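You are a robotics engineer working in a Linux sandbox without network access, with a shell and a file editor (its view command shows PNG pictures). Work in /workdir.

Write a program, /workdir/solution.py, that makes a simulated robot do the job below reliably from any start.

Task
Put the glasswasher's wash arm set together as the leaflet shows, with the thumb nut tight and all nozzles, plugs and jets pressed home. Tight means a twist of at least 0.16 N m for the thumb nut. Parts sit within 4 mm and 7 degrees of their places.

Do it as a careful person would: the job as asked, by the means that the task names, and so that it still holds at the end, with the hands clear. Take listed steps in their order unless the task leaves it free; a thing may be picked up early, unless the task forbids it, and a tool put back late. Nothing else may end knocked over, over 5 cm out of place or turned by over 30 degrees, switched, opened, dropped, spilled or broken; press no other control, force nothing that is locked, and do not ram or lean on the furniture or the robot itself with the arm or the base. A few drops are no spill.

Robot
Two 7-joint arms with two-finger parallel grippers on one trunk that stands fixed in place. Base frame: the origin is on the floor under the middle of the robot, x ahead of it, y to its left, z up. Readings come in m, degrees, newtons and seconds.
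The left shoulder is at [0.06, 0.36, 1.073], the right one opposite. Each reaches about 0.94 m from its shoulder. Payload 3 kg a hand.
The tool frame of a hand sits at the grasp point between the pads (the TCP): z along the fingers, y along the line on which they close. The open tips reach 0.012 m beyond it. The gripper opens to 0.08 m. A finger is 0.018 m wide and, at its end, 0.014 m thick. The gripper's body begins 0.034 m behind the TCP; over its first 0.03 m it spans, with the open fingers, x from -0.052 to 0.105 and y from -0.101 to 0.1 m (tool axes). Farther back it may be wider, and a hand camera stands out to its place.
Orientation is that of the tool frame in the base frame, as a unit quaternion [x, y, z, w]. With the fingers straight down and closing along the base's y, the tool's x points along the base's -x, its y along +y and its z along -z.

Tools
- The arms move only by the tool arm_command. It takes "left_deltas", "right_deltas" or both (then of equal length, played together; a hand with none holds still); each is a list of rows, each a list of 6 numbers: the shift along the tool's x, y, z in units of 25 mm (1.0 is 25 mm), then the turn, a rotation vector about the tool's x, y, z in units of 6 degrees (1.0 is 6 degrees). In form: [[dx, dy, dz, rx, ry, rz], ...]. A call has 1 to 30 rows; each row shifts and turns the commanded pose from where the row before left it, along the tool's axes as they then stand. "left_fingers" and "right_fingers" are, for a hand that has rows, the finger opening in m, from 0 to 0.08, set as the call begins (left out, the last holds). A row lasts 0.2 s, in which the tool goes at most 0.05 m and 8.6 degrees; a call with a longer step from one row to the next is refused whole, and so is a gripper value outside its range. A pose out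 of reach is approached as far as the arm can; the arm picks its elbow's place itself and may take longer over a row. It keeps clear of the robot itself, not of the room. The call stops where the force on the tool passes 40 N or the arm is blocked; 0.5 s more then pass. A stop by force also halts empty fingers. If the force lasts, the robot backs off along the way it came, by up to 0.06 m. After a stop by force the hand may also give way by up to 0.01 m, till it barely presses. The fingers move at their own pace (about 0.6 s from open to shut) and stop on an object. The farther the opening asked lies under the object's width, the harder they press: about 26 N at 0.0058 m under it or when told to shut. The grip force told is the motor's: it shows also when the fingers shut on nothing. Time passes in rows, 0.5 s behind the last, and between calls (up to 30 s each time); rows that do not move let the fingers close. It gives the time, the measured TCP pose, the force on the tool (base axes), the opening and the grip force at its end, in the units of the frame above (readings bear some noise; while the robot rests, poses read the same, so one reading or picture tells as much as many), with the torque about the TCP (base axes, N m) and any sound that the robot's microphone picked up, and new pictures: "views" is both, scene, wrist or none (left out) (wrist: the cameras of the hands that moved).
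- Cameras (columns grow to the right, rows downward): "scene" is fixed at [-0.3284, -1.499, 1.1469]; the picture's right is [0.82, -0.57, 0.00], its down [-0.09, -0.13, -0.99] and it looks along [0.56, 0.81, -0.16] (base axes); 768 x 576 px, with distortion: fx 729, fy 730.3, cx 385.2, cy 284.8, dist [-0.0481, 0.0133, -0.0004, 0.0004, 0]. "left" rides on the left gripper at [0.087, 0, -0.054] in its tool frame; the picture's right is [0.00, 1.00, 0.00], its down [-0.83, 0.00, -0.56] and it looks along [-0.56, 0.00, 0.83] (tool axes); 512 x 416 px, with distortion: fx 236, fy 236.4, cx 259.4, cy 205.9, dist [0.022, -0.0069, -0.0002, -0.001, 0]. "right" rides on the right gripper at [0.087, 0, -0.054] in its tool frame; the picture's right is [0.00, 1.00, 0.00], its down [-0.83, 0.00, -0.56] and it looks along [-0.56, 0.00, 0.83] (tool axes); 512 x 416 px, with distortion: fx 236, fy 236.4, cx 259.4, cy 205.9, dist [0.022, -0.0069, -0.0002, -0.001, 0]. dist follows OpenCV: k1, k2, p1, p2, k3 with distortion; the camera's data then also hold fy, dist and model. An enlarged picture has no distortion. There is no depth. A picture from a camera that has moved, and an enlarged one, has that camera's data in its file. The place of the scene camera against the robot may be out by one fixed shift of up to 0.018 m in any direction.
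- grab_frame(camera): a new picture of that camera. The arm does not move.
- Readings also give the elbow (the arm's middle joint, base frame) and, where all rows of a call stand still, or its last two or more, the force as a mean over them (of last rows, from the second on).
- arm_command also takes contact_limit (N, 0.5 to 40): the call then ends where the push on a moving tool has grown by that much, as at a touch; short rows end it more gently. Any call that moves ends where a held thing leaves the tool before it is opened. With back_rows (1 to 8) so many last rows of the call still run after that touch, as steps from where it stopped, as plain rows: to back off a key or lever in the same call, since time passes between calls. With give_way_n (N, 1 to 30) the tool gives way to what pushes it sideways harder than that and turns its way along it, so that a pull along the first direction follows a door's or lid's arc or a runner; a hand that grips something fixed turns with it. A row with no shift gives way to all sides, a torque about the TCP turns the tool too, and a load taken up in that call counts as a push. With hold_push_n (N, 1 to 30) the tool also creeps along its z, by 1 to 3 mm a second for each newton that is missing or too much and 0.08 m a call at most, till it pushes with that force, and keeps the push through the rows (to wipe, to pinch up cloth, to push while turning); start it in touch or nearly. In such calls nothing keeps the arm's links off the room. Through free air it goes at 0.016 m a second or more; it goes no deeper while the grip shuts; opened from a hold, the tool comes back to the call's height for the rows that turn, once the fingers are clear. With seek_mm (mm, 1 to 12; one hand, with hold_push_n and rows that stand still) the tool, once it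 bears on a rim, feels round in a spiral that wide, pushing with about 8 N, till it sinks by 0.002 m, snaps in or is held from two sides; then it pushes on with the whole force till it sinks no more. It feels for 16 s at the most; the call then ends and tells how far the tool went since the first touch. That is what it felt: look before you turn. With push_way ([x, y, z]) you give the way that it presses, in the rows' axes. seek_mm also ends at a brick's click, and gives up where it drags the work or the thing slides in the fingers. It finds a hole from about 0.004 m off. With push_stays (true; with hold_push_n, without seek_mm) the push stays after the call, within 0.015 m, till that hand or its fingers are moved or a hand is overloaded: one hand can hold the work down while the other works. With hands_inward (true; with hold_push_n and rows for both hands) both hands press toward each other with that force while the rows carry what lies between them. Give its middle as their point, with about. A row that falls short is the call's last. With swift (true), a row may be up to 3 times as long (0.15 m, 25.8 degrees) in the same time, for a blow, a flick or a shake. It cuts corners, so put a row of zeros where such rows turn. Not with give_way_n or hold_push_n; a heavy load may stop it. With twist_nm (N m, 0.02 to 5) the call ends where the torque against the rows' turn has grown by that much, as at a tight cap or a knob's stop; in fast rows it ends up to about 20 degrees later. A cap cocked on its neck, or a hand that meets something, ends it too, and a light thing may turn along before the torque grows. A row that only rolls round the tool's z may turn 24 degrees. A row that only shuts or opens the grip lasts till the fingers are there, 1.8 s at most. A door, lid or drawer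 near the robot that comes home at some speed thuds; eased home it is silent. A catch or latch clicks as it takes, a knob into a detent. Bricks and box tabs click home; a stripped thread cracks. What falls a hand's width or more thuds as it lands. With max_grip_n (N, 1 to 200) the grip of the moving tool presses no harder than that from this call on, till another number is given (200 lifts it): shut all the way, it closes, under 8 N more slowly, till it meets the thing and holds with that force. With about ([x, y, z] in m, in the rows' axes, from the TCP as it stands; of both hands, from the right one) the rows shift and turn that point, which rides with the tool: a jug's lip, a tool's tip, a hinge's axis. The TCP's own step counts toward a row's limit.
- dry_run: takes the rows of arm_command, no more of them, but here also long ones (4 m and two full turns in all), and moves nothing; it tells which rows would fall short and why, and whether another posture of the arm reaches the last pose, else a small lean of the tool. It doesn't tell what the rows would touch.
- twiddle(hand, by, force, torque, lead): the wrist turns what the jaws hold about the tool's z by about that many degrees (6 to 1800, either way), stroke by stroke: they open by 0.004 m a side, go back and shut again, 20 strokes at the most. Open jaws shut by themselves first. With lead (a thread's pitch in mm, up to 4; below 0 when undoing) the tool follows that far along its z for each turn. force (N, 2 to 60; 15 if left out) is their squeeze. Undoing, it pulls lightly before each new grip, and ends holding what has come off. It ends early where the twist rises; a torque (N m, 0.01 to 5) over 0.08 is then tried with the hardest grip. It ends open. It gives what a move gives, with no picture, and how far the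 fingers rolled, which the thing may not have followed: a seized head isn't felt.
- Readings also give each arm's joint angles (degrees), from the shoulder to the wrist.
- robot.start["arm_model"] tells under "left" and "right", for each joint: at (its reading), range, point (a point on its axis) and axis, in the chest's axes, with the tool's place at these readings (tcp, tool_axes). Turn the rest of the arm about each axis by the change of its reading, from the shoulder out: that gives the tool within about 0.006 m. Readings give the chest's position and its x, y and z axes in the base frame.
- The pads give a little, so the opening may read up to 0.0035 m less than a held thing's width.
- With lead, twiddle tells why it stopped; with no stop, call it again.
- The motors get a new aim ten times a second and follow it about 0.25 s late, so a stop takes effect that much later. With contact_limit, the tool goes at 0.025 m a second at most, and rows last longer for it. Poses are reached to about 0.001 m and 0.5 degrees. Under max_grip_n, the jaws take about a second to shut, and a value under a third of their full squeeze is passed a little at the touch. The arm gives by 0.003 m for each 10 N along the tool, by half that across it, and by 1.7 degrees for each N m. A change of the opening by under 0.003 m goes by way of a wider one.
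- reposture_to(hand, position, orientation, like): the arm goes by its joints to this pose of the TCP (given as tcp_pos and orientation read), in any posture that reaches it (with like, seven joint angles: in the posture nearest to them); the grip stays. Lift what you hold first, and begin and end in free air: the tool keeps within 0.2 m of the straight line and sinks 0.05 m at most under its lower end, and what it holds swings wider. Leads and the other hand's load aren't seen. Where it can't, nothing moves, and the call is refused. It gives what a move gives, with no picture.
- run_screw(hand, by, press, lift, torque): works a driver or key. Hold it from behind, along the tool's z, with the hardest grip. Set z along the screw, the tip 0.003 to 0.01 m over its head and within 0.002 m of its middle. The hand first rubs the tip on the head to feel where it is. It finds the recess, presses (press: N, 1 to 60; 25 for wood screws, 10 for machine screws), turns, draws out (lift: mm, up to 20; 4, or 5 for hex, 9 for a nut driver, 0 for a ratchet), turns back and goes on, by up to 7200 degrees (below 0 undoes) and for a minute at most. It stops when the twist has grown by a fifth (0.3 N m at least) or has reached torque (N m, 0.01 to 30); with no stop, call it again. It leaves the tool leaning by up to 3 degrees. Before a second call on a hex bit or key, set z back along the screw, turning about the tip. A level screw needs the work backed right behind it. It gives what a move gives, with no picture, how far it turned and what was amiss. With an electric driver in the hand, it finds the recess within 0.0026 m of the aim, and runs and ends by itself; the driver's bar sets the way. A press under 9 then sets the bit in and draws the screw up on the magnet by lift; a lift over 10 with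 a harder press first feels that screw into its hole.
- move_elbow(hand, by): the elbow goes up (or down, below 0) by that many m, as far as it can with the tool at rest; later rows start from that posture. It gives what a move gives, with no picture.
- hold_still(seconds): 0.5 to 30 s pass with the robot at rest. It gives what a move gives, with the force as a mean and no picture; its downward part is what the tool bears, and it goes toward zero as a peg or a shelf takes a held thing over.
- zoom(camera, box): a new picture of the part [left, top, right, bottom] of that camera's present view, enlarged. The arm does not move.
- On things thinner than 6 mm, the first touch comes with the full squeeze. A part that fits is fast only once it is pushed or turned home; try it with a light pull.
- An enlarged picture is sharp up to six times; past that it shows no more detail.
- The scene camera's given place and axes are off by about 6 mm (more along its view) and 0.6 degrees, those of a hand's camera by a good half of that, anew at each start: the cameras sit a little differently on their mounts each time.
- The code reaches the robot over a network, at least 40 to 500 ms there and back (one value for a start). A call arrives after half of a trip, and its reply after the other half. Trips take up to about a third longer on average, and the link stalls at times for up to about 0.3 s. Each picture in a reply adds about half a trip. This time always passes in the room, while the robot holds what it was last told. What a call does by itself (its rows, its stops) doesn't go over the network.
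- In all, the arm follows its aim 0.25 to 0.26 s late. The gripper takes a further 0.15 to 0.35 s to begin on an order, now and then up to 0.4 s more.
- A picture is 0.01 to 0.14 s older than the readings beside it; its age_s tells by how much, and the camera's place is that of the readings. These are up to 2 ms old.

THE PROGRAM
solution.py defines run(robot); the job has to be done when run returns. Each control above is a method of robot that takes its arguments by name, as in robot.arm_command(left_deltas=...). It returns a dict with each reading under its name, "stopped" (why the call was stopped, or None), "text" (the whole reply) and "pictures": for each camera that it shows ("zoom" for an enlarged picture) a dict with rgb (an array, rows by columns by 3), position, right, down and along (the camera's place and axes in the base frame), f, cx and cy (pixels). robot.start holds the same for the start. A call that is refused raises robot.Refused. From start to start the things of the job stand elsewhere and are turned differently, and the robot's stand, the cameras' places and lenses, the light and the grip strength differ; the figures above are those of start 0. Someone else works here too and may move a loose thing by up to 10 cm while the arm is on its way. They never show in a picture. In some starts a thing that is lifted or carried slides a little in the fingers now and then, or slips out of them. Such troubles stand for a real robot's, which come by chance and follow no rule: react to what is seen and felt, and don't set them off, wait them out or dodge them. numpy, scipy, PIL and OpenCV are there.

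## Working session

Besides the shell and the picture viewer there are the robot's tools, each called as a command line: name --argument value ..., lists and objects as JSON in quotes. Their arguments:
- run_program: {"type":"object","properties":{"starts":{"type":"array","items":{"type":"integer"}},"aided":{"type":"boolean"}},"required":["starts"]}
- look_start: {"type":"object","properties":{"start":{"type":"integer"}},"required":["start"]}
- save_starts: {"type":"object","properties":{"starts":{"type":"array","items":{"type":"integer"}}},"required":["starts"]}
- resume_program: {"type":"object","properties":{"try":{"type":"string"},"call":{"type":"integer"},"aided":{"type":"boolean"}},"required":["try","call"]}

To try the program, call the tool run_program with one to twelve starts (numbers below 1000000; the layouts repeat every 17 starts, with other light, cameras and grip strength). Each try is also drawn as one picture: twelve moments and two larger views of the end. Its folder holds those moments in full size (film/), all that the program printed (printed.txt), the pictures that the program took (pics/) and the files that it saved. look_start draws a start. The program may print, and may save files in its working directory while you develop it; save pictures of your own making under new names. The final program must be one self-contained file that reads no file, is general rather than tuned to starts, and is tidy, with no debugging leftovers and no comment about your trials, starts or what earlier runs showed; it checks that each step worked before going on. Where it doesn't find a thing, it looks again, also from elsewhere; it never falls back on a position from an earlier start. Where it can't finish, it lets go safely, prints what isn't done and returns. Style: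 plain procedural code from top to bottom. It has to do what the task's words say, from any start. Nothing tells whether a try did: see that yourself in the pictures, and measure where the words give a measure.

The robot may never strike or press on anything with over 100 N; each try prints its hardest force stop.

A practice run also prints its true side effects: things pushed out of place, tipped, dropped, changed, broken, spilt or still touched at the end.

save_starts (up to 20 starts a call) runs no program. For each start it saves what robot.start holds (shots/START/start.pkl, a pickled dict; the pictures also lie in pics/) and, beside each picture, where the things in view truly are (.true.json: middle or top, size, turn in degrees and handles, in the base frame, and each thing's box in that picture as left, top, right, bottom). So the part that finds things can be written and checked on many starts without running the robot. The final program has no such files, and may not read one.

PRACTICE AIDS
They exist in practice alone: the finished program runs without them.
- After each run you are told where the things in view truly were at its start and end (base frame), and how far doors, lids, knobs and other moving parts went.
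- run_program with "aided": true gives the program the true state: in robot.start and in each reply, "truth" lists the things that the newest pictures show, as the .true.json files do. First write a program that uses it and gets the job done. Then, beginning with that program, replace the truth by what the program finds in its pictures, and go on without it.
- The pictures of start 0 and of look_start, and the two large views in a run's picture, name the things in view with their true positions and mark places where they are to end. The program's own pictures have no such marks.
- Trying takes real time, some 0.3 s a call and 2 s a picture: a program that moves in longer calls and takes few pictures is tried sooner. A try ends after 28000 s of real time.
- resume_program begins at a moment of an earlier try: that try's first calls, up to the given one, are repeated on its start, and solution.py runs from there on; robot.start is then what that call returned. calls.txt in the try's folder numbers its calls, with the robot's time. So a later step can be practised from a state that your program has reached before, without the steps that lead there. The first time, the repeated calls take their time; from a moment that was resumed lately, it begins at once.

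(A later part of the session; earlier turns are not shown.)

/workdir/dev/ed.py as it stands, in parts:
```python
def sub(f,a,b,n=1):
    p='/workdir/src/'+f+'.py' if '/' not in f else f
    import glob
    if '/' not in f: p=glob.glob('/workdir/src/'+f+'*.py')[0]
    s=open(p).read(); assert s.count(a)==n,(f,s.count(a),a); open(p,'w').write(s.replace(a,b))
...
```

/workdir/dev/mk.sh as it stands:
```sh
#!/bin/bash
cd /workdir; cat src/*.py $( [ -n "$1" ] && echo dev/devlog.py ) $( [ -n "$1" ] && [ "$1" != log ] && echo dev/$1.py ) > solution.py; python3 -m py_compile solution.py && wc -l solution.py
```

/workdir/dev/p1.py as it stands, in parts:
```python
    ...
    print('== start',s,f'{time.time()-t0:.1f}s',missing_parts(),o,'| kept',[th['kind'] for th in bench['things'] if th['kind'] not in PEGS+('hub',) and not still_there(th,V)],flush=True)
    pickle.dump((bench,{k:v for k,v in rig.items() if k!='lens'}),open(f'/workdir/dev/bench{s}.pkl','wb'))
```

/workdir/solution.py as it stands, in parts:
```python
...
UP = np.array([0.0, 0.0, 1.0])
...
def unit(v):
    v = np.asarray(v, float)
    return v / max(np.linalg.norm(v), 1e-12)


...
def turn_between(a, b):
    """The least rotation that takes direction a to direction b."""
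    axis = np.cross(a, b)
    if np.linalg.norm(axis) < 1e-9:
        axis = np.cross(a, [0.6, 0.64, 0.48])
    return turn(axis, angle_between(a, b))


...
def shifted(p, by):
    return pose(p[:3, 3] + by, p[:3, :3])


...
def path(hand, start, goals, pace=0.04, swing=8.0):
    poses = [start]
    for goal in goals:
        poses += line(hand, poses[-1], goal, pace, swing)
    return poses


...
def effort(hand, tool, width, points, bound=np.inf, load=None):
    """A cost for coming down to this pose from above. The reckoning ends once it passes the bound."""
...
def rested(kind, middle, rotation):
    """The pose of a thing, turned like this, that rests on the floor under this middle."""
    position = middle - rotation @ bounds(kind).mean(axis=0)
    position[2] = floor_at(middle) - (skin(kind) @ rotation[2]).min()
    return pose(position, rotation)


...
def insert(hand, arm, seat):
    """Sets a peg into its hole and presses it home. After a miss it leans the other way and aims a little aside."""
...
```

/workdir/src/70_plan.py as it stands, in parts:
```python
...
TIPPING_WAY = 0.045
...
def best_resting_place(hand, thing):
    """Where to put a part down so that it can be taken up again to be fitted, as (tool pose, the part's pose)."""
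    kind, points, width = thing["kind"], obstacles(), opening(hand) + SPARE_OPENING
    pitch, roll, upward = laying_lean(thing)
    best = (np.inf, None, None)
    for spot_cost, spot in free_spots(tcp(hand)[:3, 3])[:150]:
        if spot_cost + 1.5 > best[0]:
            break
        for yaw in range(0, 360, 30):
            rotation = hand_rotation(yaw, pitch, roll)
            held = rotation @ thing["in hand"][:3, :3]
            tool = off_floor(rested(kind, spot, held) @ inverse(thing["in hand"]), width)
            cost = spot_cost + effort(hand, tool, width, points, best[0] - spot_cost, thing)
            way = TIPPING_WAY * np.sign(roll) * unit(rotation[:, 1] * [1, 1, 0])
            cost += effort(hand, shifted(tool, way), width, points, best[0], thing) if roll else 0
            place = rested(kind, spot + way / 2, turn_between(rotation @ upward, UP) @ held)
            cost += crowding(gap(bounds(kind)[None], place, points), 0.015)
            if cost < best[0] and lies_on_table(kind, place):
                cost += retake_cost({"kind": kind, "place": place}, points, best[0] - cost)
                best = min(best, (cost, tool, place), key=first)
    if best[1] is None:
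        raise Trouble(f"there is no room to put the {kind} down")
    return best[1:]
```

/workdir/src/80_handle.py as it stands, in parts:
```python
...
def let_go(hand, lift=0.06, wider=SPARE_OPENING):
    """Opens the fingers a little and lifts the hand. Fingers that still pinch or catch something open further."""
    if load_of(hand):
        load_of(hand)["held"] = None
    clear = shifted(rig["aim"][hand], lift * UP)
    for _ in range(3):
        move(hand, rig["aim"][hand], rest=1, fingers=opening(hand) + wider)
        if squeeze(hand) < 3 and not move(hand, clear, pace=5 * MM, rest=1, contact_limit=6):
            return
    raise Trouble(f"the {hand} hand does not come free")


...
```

run_program --starts '[13,30,47,64,98,115,132]' --aided true

```text
start 13: the program ran to its end; ended at 87 s after 57 calls; force stops 0; side effects: none; picture: runs/026_start13/film.png
truly, at the start (base frame, m): spindle hub middle [0.606, 0.101, 0.787], turned 173.0 degrees; intake strainer middle [0.453, 0.103, 0.75], turned 90.0 degrees; bearing ring middle [0.428, 0.029, 0.744], turned -52.0 degrees; bearing ring middle [0.554, 0.247, 0.748], turned 70.0 degrees; wash arm middle [0.603, 0.507, 0.764], turned 13.0 degrees; rinse arm middle [0.363, 0.284, 0.751], turned 90.0 degrees; thumb nut middle [0.575, 0.315, 0.758], turned -94.0 degrees; wash nozzle middle [0.616, -0.449, 0.752], turned -47.0 degrees; wash nozzle middle [0.534, -0.049, 0.752], turned 92.0 degrees; wash nozzle middle [0.519, -0.012, 0.752], turned -157.0 degrees; wash nozzle middle [0.412, -0.07, 0.752], turned 37.0 degrees; wash nozzle middle [0.555, -0.207, 0.756], turned -141.0 degrees; wash nozzle middle [0.78, -0.229, 0.747], turned 116.0 degrees; flushing plug middle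 [0.401, -0.313, 0.755], turned -145.0 degrees; flushing plug middle [0.676, -0.457, 0.751], turned -115.0 degrees; rinse jet middle [0.566, -0.313, 0.755], turned 130.0 degrees
truly, at the end (base frame, m): spindle hub middle [0.606, 0.101, 0.787], turned 173.0 degrees; intake strainer middle [0.453, 0.103, 0.75], turned 90.0 degrees; bearing ring middle [0.428, 0.029, 0.744], turned -52.0 degrees; bearing ring middle [0.554, 0.247, 0.748], turned 70.0 degrees; wash arm middle [0.603, 0.507, 0.764], turned 13.0 degrees; rinse arm middle [0.513, 0.586, 0.747], turned -180.0 degrees; thumb nut middle [0.575, 0.315, 0.758], turned -94.0 degrees; wash nozzle middle [0.616, -0.449, 0.752], turned -47.0 degrees; wash nozzle middle [0.534, -0.049, 0.752], turned 92.0 degrees; wash nozzle middle [0.519, -0.012, 0.752], turned -157.0 degrees; wash nozzle middle [0.412, -0.07, 0.752], turned 37.0 degrees; wash nozzle middle [0.555, -0.207, 0.756], turned -141.0 degrees; wash nozzle middle [0.78, -0.229, 0.747], turned 116.0 degrees; flushing plug middle [0.401, -0.313, 0.755], turned -145.0 degrees; flushing plug middle [0.676, -0.457, 0.751], turned -115.0 degrees; rinse jet middle [0.566, -0.313, 0.755], turned 130.0 degrees
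dev cap reached

start 30: the program ran to its end; ended at 138 s after 92 calls; force stops 0; side effects: none; picture: runs/026_start30/film.png
truly, at the start (base frame, m): spindle hub middle [0.606, 0.101, 0.787], turned 173.0 degrees; intake strainer middle [0.453, 0.103, 0.75], turned 90.0 degrees; bearing ring middle [0.428, 0.029, 0.744], turned -52.0 degrees; bearing ring middle [0.554, 0.247, 0.748], turned 70.0 degrees; wash arm middle [0.602, 0.508, 0.764], turned 13.0 degrees; rinse arm middle [0.363, 0.284, 0.751], turned 90.0 degrees; thumb nut middle [0.575, 0.315, 0.758], turned -94.0 degrees; wash nozzle middle [0.616, -0.448, 0.752], turned -47.0 degrees; wash nozzle middle [0.534, -0.049, 0.752], turned 92.0 degrees; wash nozzle middle [0.519, -0.012, 0.752], turned -157.0 degrees; wash nozzle middle [0.412, -0.07, 0.752], turned 37.0 degrees; wash nozzle middle [0.555, -0.207, 0.756], turned -141.0 degrees; wash nozzle middle [0.78, -0.229, 0.747], turned 116.0 degrees; flushing plug middle [0.402, -0.313, 0.755], turned -145.0 degrees; flushing plug middle [0.677, -0.457, 0.751], turned -115.0 degrees; rinse jet middle [0.566, -0.313, 0.755], turned 130.0 degrees
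truly, at the end (base frame, m): spindle hub middle [0.606, 0.101, 0.787], turned 173.0 degrees; intake strainer middle [0.453, 0.103, 0.75], turned 90.0 degrees; bearing ring middle [0.428, 0.029, 0.744], turned -52.0 degrees; bearing ring middle [0.554, 0.247, 0.748], turned 70.0 degrees; wash arm middle [0.602, 0.508, 0.764], turned 13.0 degrees; rinse arm middle [0.796, -0.433, 0.747], turned 31.0 degrees; thumb nut middle [0.575, 0.315, 0.758], turned -94.0 degrees; wash nozzle middle [0.616, -0.448, 0.752], turned -47.0 degrees; wash nozzle middle [0.534, -0.049, 0.752], turned 92.0 degrees; wash nozzle middle [0.519, -0.012, 0.752], turned -157.0 degrees; wash nozzle middle [0.412, -0.07, 0.752], turned 37.0 degrees; wash nozzle middle [0.555, -0.207, 0.756], turned -141.0 degrees; wash nozzle middle [0.78, -0.229, 0.747], turned 116.0 degrees; flushing plug middle [0.402, -0.313, 0.755], turned -145.0 degrees; flushing plug middle [0.677, -0.457, 0.751], turned -115.0 degrees; rinse jet middle [0.566, -0.313, 0.755], turned 130.0 degrees
Trouble: the fingers did not get hold of the rinse arm.
dev cap reached

start 47: the program ran to its end; ended at 130 s after 78 calls; force stops 0; side effects: none; picture: runs/026_start47/film.png
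truly, at the start (base frame, m): spindle hub middle [0.606, 0.101, 0.787], turned 173.0 degrees; intake strainer middle [0.453, 0.103, 0.75], turned 90.0 degrees; bearing ring middle [0.428, 0.029, 0.744], turned -52.0 degrees; bearing ring middle [0.554, 0.247, 0.748], turned 70.0 degrees; wash arm middle [0.603, 0.507, 0.764], turned 13.0 degrees; rinse arm middle [0.363, 0.284, 0.751], turned 90.0 degrees; thumb nut middle [0.575, 0.315, 0.758], turned -94.0 degrees; wash nozzle middle [0.616, -0.449, 0.752], turned -47.0 degrees; wash nozzle middle [0.534, -0.049, 0.752], turned 92.0 degrees; wash nozzle middle [0.519, -0.012, 0.752], turned -157.0 degrees; wash nozzle middle [0.412, -0.07, 0.752], turned 37.0 degrees; wash nozzle middle [0.555, -0.207, 0.756], turned -141.0 degrees; wash nozzle middle [0.78, -0.229, 0.747], turned 116.0 degrees; flushing plug middle [0.401, -0.313, 0.755], turned -145.0 degrees; flushing plug middle [0.676, -0.457, 0.751], turned -115.0 degrees; rinse jet middle [0.566, -0.313, 0.755], turned 130.0 degrees
truly, at the end (base frame, m): spindle hub middle [0.606, 0.101, 0.787], turned 173.0 degrees; intake strainer middle [0.453, 0.103, 0.75], turned 90.0 degrees; bearing ring middle [0.428, 0.029, 0.744], turned -52.0 degrees; bearing ring middle [0.554, 0.247, 0.748], turned 70.0 degrees; wash arm middle [0.603, 0.507, 0.764], turned 13.0 degrees; rinse arm middle [0.803, 0.474, 0.747], turned 90.0 degrees; thumb nut middle [0.575, 0.315, 0.758], turned -94.0 degrees; wash nozzle middle [0.616, -0.449, 0.752], turned -47.0 degrees; wash nozzle middle [0.534, -0.049, 0.752], turned 92.0 degrees; wash nozzle middle [0.519, -0.012, 0.752], turned -157.0 degrees; wash nozzle middle [0.412, -0.07, 0.752], turned 37.0 degrees; wash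 nozzle middle [0.555, -0.207, 0.756], turned -141.0 degrees; wash nozzle middle [0.78, -0.229, 0.747], turned 116.0 degrees; flushing plug middle [0.401, -0.313, 0.755], turned -145.0 degrees; flushing plug middle [0.676, -0.457, 0.751], turned -115.0 degrees; rinse jet middle [0.566, -0.313, 0.755], turned 130.0 degrees
Not fitted: 1 x wash arm, 1 x rinse arm, 1 x strainer, 6 x nozzle, 2 x plug, 4 x jet, 1 x nut, 2 x ring.

start 64: the program ran to its end; ended at 91 s after 57 calls; force stops 0; side effects: none; picture: runs/026_start64/film.png
truly, at the start (base frame, m): spindle hub middle [0.606, 0.101, 0.787], turned 173.0 degrees; intake strainer middle [0.453, 0.103, 0.75], turned 90.0 degrees; bearing ring middle [0.428, 0.029, 0.744], turned -52.0 degrees; bearing ring middle [0.554, 0.247, 0.748], turned 70.0 degrees; wash arm middle [0.603, 0.507, 0.764], turned 13.0 degrees; thumb nut middle [0.575, 0.315, 0.758], turned -94.0 degrees; wash nozzle middle [0.616, -0.449, 0.752], turned -47.0 degrees; wash nozzle middle [0.534, -0.049, 0.752], turned 92.0 degrees; wash nozzle middle [0.519, -0.012, 0.752], turned -157.0 degrees; wash nozzle middle [0.412, -0.07, 0.752], turned 37.0 degrees; wash nozzle middle [0.555, -0.207, 0.756], turned -141.0 degrees; wash nozzle middle [0.78, -0.229, 0.747], turned 116.0 degrees; flushing plug middle [0.401, -0.313, 0.755], turned -145.0 degrees; flushing plug middle [0.676, -0.457, 0.751], turned -115.0 degrees; rinse jet middle [0.566, -0.313, 0.755], turned 130.0 degrees; rinse jet middle [0.596, -0.286, 0.755], turned 3.0 degrees
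truly, at the end (base frame, m): spindle hub middle [0.606, 0.101, 0.787], turned 173.0 degrees; intake strainer middle [0.453, 0.103, 0.75], turned 90.0 degrees; bearing ring middle [0.428, 0.029, 0.744], turned -52.0 degrees; bearing ring middle [0.554, 0.247, 0.748], turned 70.0 degrees; wash arm middle [0.603, 0.507, 0.764], turned 13.0 degrees; rinse arm middle [0.508, 0.59, 0.747], turned 180.0 degrees; thumb nut middle [0.575, 0.315, 0.758], turned -94.0 degrees; wash nozzle middle [0.616, -0.449, 0.752], turned -47.0 degrees; wash nozzle middle [0.534, -0.049, 0.752], turned 92.0 degrees; wash nozzle middle [0.519, -0.012, 0.752], turned -157.0 degrees; wash nozzle middle [0.412, -0.07, 0.752], turned 37.0 degrees; wash nozzle middle [0.555, -0.207, 0.756], turned -141.0 degrees; wash nozzle middle [0.78, -0.229, 0.747], turned 116.0 degrees; flushing plug middle [0.401, -0.313, 0.755], turned -145.0 degrees; flushing plug middle [0.676, -0.457, 0.751], turned -115.0 degrees; rinse jet middle [0.566, -0.313, 0.755], turned 130.0 degrees
dev cap reached

start 98: the program ran to its end; ended at 191 s after 108 calls; force stops 0; side effects: none; picture: runs/026_start98/film.png
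truly, at the start (base frame, m): spindle hub middle [0.606, 0.101, 0.787], turned 173.0 degrees; intake strainer middle [0.453, 0.103, 0.75], turned 90.0 degrees; bearing ring middle [0.428, 0.029, 0.744], turned -52.0 degrees; bearing ring middle [0.554, 0.247, 0.748], turned 70.0 degrees; wash arm middle [0.602, 0.508, 0.764], turned 13.0 degrees; thumb nut middle [0.575, 0.315, 0.758], turned -94.0 degrees; wash nozzle middle [0.616, -0.448, 0.752], turned -47.0 degrees; wash nozzle middle [0.534, -0.049, 0.752], turned 92.0 degrees; wash nozzle middle [0.519, -0.012, 0.752], turned -157.0 degrees; wash nozzle middle [0.412, -0.07, 0.752], turned 37.0 degrees; wash nozzle middle [0.555, -0.207, 0.756], turned -141.0 degrees; wash nozzle middle [0.78, -0.229, 0.747], turned 116.0 degrees; flushing plug middle [0.402, -0.313, 0.755], turned -145.0 degrees; flushing plug middle [0.677, -0.457, 0.751], turned -115.0 degrees; rinse jet middle [0.566, -0.313, 0.755], turned 130.0 degrees; rinse jet middle [0.596, -0.286, 0.755], turned 3.0 degrees
truly, at the end (base frame, m): spindle hub middle [0.606, 0.101, 0.787], turned 173.0 degrees; intake strainer middle [0.453, 0.103, 0.75], turned 90.0 degrees; bearing ring middle [0.428, 0.029, 0.744], turned -52.0 degrees; bearing ring middle [0.554, 0.247, 0.748], turned 70.0 degrees; wash arm middle [0.602, 0.508, 0.764], turned 13.0 degrees; rinse arm middle [0.806, 0.476, 0.747], turned 90.0 degrees; thumb nut middle [0.575, 0.315, 0.758], turned -94.0 degrees; wash nozzle middle [0.616, -0.448, 0.752], turned -47.0 degrees; wash nozzle middle [0.534, -0.049, 0.752], turned 92.0 degrees; wash nozzle middle [0.519, -0.012, 0.752], turned -157.0 degrees; wash nozzle middle [0.412, -0.07, 0.752], turned 37.0 degrees; wash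 nozzle middle [0.555, -0.207, 0.756], turned -141.0 degrees; wash nozzle middle [0.78, -0.229, 0.747], turned 116.0 degrees; flushing plug middle [0.402, -0.313, 0.755], turned -145.0 degrees; flushing plug middle [0.677, -0.457, 0.751], turned -115.0 degrees; rinse jet middle [0.566, -0.313, 0.755], turned 130.0 degrees
Trouble: the fingers did not get hold of the rinse arm.
Not fitted: 1 x wash arm, 1 x rinse arm, 1 x strainer, 6 x nozzle, 2 x plug, 4 x jet, 1 x nut, 2 x ring.

start 115: the program ran to its end; ended at 112 s after 72 calls; force stops 0; side effects: none; picture: runs/026_start115/film.png
truly, at the start (base frame, m): spindle hub middle [0.606, 0.101, 0.787], turned 173.0 degrees; intake strainer middle [0.453, 0.103, 0.75], turned 90.0 degrees; bearing ring middle [0.428, 0.029, 0.744], turned -52.0 degrees; bearing ring middle [0.554, 0.247, 0.748], turned 70.0 degrees; wash arm middle [0.603, 0.507, 0.764], turned 13.0 degrees; rinse arm middle [0.363, 0.284, 0.751], turned 90.0 degrees; thumb nut middle [0.575, 0.315, 0.758], turned -94.0 degrees; wash nozzle middle [0.616, -0.449, 0.752], turned -47.0 degrees; wash nozzle middle [0.534, -0.049, 0.752], turned 92.0 degrees; wash nozzle middle [0.519, -0.012, 0.752], turned -157.0 degrees; wash nozzle middle [0.412, -0.07, 0.752], turned 37.0 degrees; wash nozzle middle [0.555, -0.207, 0.756], turned -141.0 degrees; wash nozzle middle [0.78, -0.229, 0.747], turned 116.0 degrees; flushing plug middle [0.401, -0.313, 0.755], turned -145.0 degrees; flushing plug middle [0.676, -0.457, 0.751], turned -115.0 degrees; rinse jet middle [0.566, -0.313, 0.755], turned 130.0 degrees
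truly, at the end (base frame, m): spindle hub middle [0.606, 0.101, 0.787], turned 173.0 degrees; intake strainer middle [0.453, 0.103, 0.75], turned 90.0 degrees; bearing ring middle [0.428, 0.029, 0.744], turned -52.0 degrees; bearing ring middle [0.554, 0.247, 0.748], turned 70.0 degrees; wash arm middle [0.603, 0.507, 0.764], turned 13.0 degrees; rinse arm middle [0.808, 0.473, 0.747], turned 60.0 degrees; thumb nut middle [0.575, 0.315, 0.758], turned -94.0 degrees; wash nozzle middle [0.616, -0.449, 0.752], turned -47.0 degrees; wash nozzle middle [0.534, -0.049, 0.752], turned 92.0 degrees; wash nozzle middle [0.519, -0.012, 0.752], turned -157.0 degrees; wash nozzle middle [0.412, -0.07, 0.752], turned 37.0 degrees; wash nozzle middle [0.555, -0.207, 0.756], turned -141.0 degrees; wash nozzle middle [0.78, -0.229, 0.747], turned 116.0 degrees; flushing plug middle [0.401, -0.313, 0.755], turned -145.0 degrees; flushing plug middle [0.676, -0.457, 0.751], turned -115.0 degrees; rinse jet middle [0.566, -0.313, 0.755], turned 130.0 degrees
Not fitted: 1 x wash arm, 1 x rinse arm, 1 x strainer, 6 x nozzle, 2 x plug, 4 x jet, 1 x nut, 2 x ring.

start 132: the program ran to its end; ended at 122 s after 76 calls; force stops 0; side effects: none; picture: runs/026_start132/film.png
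truly, at the start (base frame, m): spindle hub middle [0.606, 0.101, 0.787], turned 173.0 degrees; intake strainer middle [0.453, 0.103, 0.75], turned 90.0 degrees; bearing ring middle [0.428, 0.029, 0.744], turned -52.0 degrees; bearing ring middle [0.554, 0.247, 0.748], turned 70.0 degrees; wash arm middle [0.602, 0.508, 0.764], turned 13.0 degrees; rinse arm middle [0.363, 0.284, 0.751], turned 90.0 degrees; thumb nut middle [0.575, 0.315, 0.758], turned -94.0 degrees; wash nozzle middle [0.616, -0.448, 0.752], turned -47.0 degrees; wash nozzle middle [0.534, -0.049, 0.752], turned 92.0 degrees; wash nozzle middle [0.519, -0.012, 0.752], turned -157.0 degrees; wash nozzle middle [0.412, -0.07, 0.752], turned 37.0 degrees; wash nozzle middle [0.555, -0.207, 0.756], turned -141.0 degrees; wash nozzle middle [0.78, -0.229, 0.747], turned 116.0 degrees; flushing plug middle [0.402, -0.313, 0.755], turned -145.0 degrees; flushing plug middle [0.677, -0.457, 0.751], turned -115.0 degrees; rinse jet middle [0.566, -0.313, 0.755], turned 130.0 degrees
truly, at the end (base frame, m): spindle hub middle [0.606, 0.101, 0.787], turned 173.0 degrees; intake strainer middle [0.453, 0.103, 0.75], turned 90.0 degrees; bearing ring middle [0.428, 0.029, 0.744], turned -52.0 degrees; bearing ring middle [0.554, 0.247, 0.748], turned 70.0 degrees; wash arm middle [0.602, 0.508, 0.764], turned 13.0 degrees; rinse arm middle [0.806, 0.449, 0.747], turned -90.0 degrees; thumb nut middle [0.575, 0.315, 0.758], turned -94.0 degrees; wash nozzle middle [0.616, -0.448, 0.752], turned -47.0 degrees; wash nozzle middle [0.534, -0.049, 0.752], turned 92.0 degrees; wash nozzle middle [0.519, -0.012, 0.752], turned -157.0 degrees; wash nozzle middle [0.412, -0.07, 0.752], turned 37.0 degrees;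 wash nozzle middle [0.555, -0.207, 0.756], turned -141.0 degrees; wash nozzle middle [0.78, -0.229, 0.747], turned 116.0 degrees; flushing plug middle [0.402, -0.313, 0.755], turned -145.0 degrees; flushing plug middle [0.677, -0.457, 0.751], turned -115.0 degrees; rinse jet middle [0.566, -0.313, 0.755], turned 130.0 degrees
Not fitted: 1 x wash arm, 1 x rinse arm, 1 x strainer, 6 x nozzle, 2 x plug, 4 x jet, 1 x nut, 2 x ring.
```

```bash
cd /workdir; grep RESULT runs/026_start*/log.txt | cut -c10-; for s in 30 98; do echo == $s; grep -n "TROUBLE" -B18 runs/026_start$s/log.txt | grep -v fit_side | sed 's/ q\[.*\]//; s/t=[0-9.]* *//; s/contact_limit=6//' | cut -c1-150; done; for s in 47 115 132; do echo == $s; grep -A22 RESULT runs/026_start$s/log.txt | grep -v "^ *#" | cut -c1-130 | head -9; done
```

```text
start115/log.txt: RESULT z 0.747 x 15.9
start13/log.txt: RESULT z 0.747 x 11.4
start132/log.txt: RESULT z 0.747 x 12.8
start30/log.txt: RESULT z 0.747 x 15.6
start47/log.txt: RESULT z 0.747 x 5.9
start64/log.txt: RESULT z 0.747 x 16.7
start98/log.txt: RESULT z 0.747 x 13.1
== 30
49-> take left <rinse arm [354.2, 282.9, 751.0]> P[359.6, 282.9, 768.0]z[0.0, 0.0, -1.0]y89.5
50- #39 n=7 fingers=0.0336 | l p[360.4, 282.4, 823.4] F[-0.1, -0.1, -0.1] T[0.0, -0.01, 0.01] w33.3 g0.1 
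51- > examine <rinse arm [354.2, 282.9, 751.0]> (v11)
52-  fit examine_arm rinse arm v[11] s=0.78 d[-4.7, -2.5, -2.9] r[-0.9, 10.0, -0.3] err[-7.5, -3.6, 0.6]
53-  fit examine_arm rinse arm v[11] s=0.81 d[-3.6, 1.5, 1.4] r[-0.9, -12.6, -0.1] err[-8.5, 0.5, 2.0]
54-  fit examine_arm rinse arm v[11] s=0.86 d[-0.7, 0.5, 2.7] r[-1.4, 7.4, -0.9] err[-4.0, -0.7, 3.4]
55- < examine True 0.2s
56- #41 n=2 | l p[356.1, 279.1, 797.2] F[-0.9, 0.3, -0.1] T[-0.01, 0.0, 0.02] w33.3 g0.0 
57- #42 n=2 | l p[356.4, 280.1, 790.7] F[0.3, 0.4, -0.9] T[-0.01, -0.02, -0.01] w33.3 g0.0 
58- #43 n=6 contact_limit=5 | l p[355.6, 280.7, 765.9] F[0.6, 0.2, -0.4] T[-0.01, 0.01, 0.02] w33.3 g0.0 
59- > examine <rinse arm [349.5, 280.4, 748.1]> (v11, v12)
60-  fit examine_arm rinse arm v[11, 12] s=0.56 d[0.5, 1.2, -1.1] r[-0.6, -1.9, 0.3] err[-7.1, -2.3, -0.3]
61- < examine True 0.1s
62- #45 n=1 fingers=0.0 | l p[355.7, 280.7, 766.1] F[1.3, 1.0, 0.1] T[0.01, 0.01, 0.03] w13.9 g33.9 
63- fit close_on rinse arm v[13] s=0.62 d[-0.7, 0.0, -0.1] r[0.3, 13.5, -0.1] err[-0.3, -2.3, -1.9]
64- > let_go left
65-  #47 n=2 fingers=0.0229 | l p[355.6, 280.7, 766.0] F[0.2, 0.8, 0.4] T[-0.01, -0.03, -0.01] w23.0 g0.0 
66-  #48 n=14  | l p[355.4, 281.0, 827.4] F[0.1, -0.4, -0.1] T[-0.01, 0.01, 0.0] w23.0 g0.0 
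67: !! TROUBLE take the fingers did not get hold of the rinse arm
== 98
48-> take left <rinse arm [356.1, 282.2, 747.6]> P[359.3, 252.0, 761.9]z[-0.231, 0.011, -0.973]y89.5
49- #39 n=7 fingers=0.0306 | l p[358.2, 252.6, 816.9] F[-0.8, -0.2, -0.1] T[-0.01, 0.01, 0.0] w31.0 g0.1 
50- > examine <rinse arm [356.1, 282.2, 747.6]> (v11)
51-  fit examine_arm rinse arm v[11] s=0.83 d[0.1, -1.6, 4.8] r[-0.2, -0.1, -0.2] err[-5.2, -3.4, 8.1]
52-  fit examine_arm rinse arm v[11] s=0.83 d[-0.3, -2.1, -1.0] r[-0.2, 2.2, -0.2] err[-5.3, -4.0, -0.7]
53-  fit examine_arm rinse arm v[11] s=0.87 d[-1.0, 0.5, -3.0] r[-0.1, 12.0, -0.2] err[-5.3, -1.3, -0.9]
54- < examine True 0.2s
55- #41 n=2 | l p[359.5, 251.1, 796.0] F[0.4, 0.2, 0.3] T[0.0, -0.05, -0.04] w31.0 g0.1 
56- #42 n=2 | l p[358.9, 250.9, 790.0] F[-0.1, 0.2, -0.3] T[0.03, 0.0, 0.03] w31.0 g0.0 
57- #43 n=5 contact_limit=5 | l p[359.2, 251.7, 766.9] F[-0.1, 0.5, 1.0] T[-0.05, 0.01, -0.01] w31.0 g0.0 
58- > examine <rinse arm [356.2, 280.6, 752.3]> (v11, v12)
59-  fit examine_arm rinse arm v[11, 12] s=0.68 d[0.0, 2.0, -0.1] r[-0.4, 0.9, 0.0] err[-5.0, -1.4, 8.0]
60- < examine True 0.2s
61- #45 n=1 fingers=0.0 | l p[359.2, 251.3, 767.6] F[0.0, -0.1, 3.5] T[0.06, -0.04, 0.01] w14.5 g20.8 
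62- fit close_on rinse arm v[13] s=0.58 d[-0.1, -0.2, 0.0] r[-0.0, 0.2, 0.9] err[0.7, -1.6, 8.0]
63- > let_go left
64-  #47 n=2 fingers=0.0235 | l p[359.0, 251.3, 766.8] F[0.4, 0.4, -0.7] T[0.01, 0.0, -0.02] w23.4 g0.1 
65-  #48 n=13  | l p[358.2, 251.4, 827.0] F[0.0, 0.4, -0.3] T[0.01, -0.02, 0.0] w23.4 g0.0 
66: !! TROUBLE take the fingers did not get hold of the rinse arm
== 47
 RESULT z 0.747 x 5.9
 > let_go left
< best_spin ((0.0141, left, P[532.9, 597.0, 755.4]z[0.0, 0.0, -1.0]y-179.9), 0) 0.0s
> take left <rinse arm [502.9, 597.0, 740.4]> P[532.9, 597.0, 755.4]z[0.0, 0.0, -1.0]y-179.9
 > examine <rinse arm [502.9, 597.0, 740.4]> (v16)
  fit examine_arm rinse arm v[16] s=0.58 d[-0.3, 4.6, -0.2] r[-0.8, -0.5, -0.2] err[-6.5, 21.7, 0.2]
  fit examine_arm rinse arm v[16] s=0.36 d[0.6, 5.8, -1.2] r[-7.2, 0.1, -0.2] err[-5.5, 23.6, 3.8]
  fit examine_arm rinse arm v[16] s=0.41 d[-0.4, 7.1, -0.6] r[4.6, -0.3, 0.0] err[-6.5, 23.6, 4.3]
 < examine False 0.3s
== 115
 RESULT z 0.747 x 15.9
 > let_go left
< best_spin ((0.0141, left, P[538.9, 598.1, 755.2]z[0.0, 0.0, -1.0]y179.9), 0) 0.0s
> take left <rinse arm [508.9, 598.2, 740.2]> P[538.9, 598.1, 755.2]z[0.0, 0.0, -1.0]y179.9
 > examine <rinse arm [508.9, 598.2, 740.2]> (v16)
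  fit examine_arm rinse arm v[16] s=0.98 d[4.2, -5.3, 0.8] r[2.0, -0.0, 0.2] err[0.1, 0.6, 1.0]
 < examine True 0.1s
 > examine <rinse arm [513.1, 592.8, 741.0]> (v16, v17)
  fit examine_arm rinse arm v[16, 17] s=0.96 d[0.1, -0.0, -0.2] r[0.1, -0.2, -0.0] err[0.1, 0.5, 0.7]
== 132
 RESULT z 0.747 x 12.8
 > let_go left
< best_spin ((0.199, left, P[796.1, 460.0, 755.3]z[-0.0, 0.0, -1.0]y59.8), 0) 0.0s
> take left <rinse arm [811.2, 486.0, 740.3]> P[796.1, 460.0, 755.3]z[-0.0, 0.0, -1.0]y59.8
 > examine <rinse arm [811.2, 486.0, 740.3]> (v16)
  fit examine_arm rinse arm v[16] s=0.49 d[5.3, -5.7, 3.2] r[0.8, 2.4, 2.4] err[-0.1, 6.2, 3.5]
  fit examine_arm rinse arm v[16] s=0.49 d[3.8, -7.0, -1.1] r[0.9, 1.1, -0.4] err[-1.8, 4.9, 3.4]
  fit examine_arm rinse arm v[16] s=0.46 d[-4.2, 1.4, 0.7] r[-1.9, -2.3, -0.3] err[-10.2, 13.6, 5.0]
 < examine False 0.2s
```

```bash
cd /workdir; python3 - <<'E'
import sys
sys.path.insert(0,'/workdir/dev')
from ed import *
sub('70','''            way = TIPPING_WAY * np.sign(roll) * unit(rotation[:, 1] * [1, 1, 0])
            cost += effort(hand, shifted(tool, way), width, points, best[0], thing) if roll else 0
            place = rested(kind, spot + way / 2, turn_between(rotation @ upward, UP) @ held)
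''','''            away = np.sign(roll) * unit(rotation[:, 1] * [1, 1, 0])
            cost += effort(hand, shifted(tool, TIPPING_WAY * away), width, points, best[0], thing) if roll else 0
            place = rested(kind, spot + 0.012 * away, turn_between(rotation @ upward, UP) @ held)
''')
E
dev/mk.sh; python3 dev/und.py | grep -v "unused local"; cp -r src dev/src_run027; cp solution.py dev/solution_plain027.py; md5sum solution.py; head -30 solution.py; diff dev/src_run021/70_plan.py src/70_plan.py | grep '^>' ; grep -n "open(\|truth\|pickle\|dbg" solution.py
```

```text
2570 solution.py
unused ['run']
long []
68706a2564c1417cec8836866c8d6341  solution.py
"""Puts the glasswasher's wash arm set together.

Lengths are metres and angles degrees. A pose is a 4 x 4 matrix in the base frame.
"""
import itertools

import cv2
import numpy as np
from scipy.ndimage import binary_fill_holes
from scipy.spatial import KDTree
from scipy.spatial.transform import Rotation

MM = 0.001
HANDS = ("left", "right")
SIDE = {"left": 1, "right": -1}
OTHER = {"left": "right", "right": "left"}
UP = np.array([0.0, 0.0, 1.0])
FINGERS_DOWN = np.diag([-1.0, 1.0, -1.0])

# What is known of the robot and of the bench. run() fills both.
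rig = {}
bench = {}


class Trouble(Exception):
    """A step did not work."""


def first(entry):
    return entry[0]
> TIPPING_WAY = 0.045
> PERCH_COST = 14
> def open_seats(kind, sideways):
>     """Where the next part of this kind may go, as (cost, what it goes on, pose).
> 
>     Inner holes are filled first. A peg that is held sideways may take any hole, or else be stood on the thumb nut.
>     """
>     if kind in PEGS and sideways:
>         perches = [(PERCH_COST, nut, pose(top_of(nut))) for nut in mounted("nut")]
>         return [(0, arm, seat) for arm, seat in empty_holes(kind)] + perches
>         return [(0, arm, seat) for radius, arm, seat in holes if radius < holes[0][0] + 0.01]
> def best_hub_place(thing):
>     """A free place near the hub's own that leaves more room to a part beside its foot, or None."""
>     hub, points = things_of("hub")[0]["place"], obstacles()
>     foot, apart = width_of("hub") / 2, np.linalg.norm(middle_of(thing)[:2] - hub[:2, 3])
>     if not mounted("wash arm") or not foot < apart < 2 * foot:
>         return None
>     low = points[points[:, 2] < hub[2, 3] + 0.03, :2]
>     around = KDTree(low[np.linalg.norm(low - hub[:2, 3], axis=1) > foot + 1 * MM])
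>     farthest = max(hub[0, 3], bench["station"][0, 3] + 0.035)
>     best = (apart + 0.01, None)
>     for length, yaw in itertools.product((0.04, 0.025), YAWS):
>         place = shifted(hub, length * level(yaw))
>         if around.query(place[:2, 3])[0] > foot + 5 * MM and place[0, 3] < farthest and on_table(place[:3, 3], foot):
>             best = max(best, (np.linalg.norm(middle_of(thing)[:2] - place[:2, 3]), place), key=first)
>     return best[1]
> 
> 
> def passes_leaflet(wash, degrees):
>     """Whether the wash arm can be turned this far without touching the leaflet."""
>     places = [wash["place"] @ pose(rotation=turn(UP, share * degrees)) for share in (0.25, 0.5, 0.75, 1)]
>     return all(gap(bounds("wash arm")[None], place, bench["leaflet"]) > 5 * MM for place in places)
> 
> 
>     for wash, spin in itertools.product(mounted("wash arm"), (25, -25, 50, -50, 80, -80)):
>         home, bother = wash["place"], 3 + abs(spin) / 80
>         if best_cost > bother + 2 and passes_leaflet(wash, spin):
>             plan = planner()
>             put_at(wash, home)
>             if plan[0] + bother < best_cost:
>                 best, best_cost, chosen = plan, plan[0] + bother, spin
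>             away = np.sign(roll) * unit(rotation[:, 1] * [1, 1, 0])
>             cost += effort(hand, shifted(tool, TIPPING_WAY * away), width, points, best[0], thing) if roll else 0
>             place = rested(kind, spot + 0.012 * away, turn_between(rotation @ upward, UP) @ held)
```

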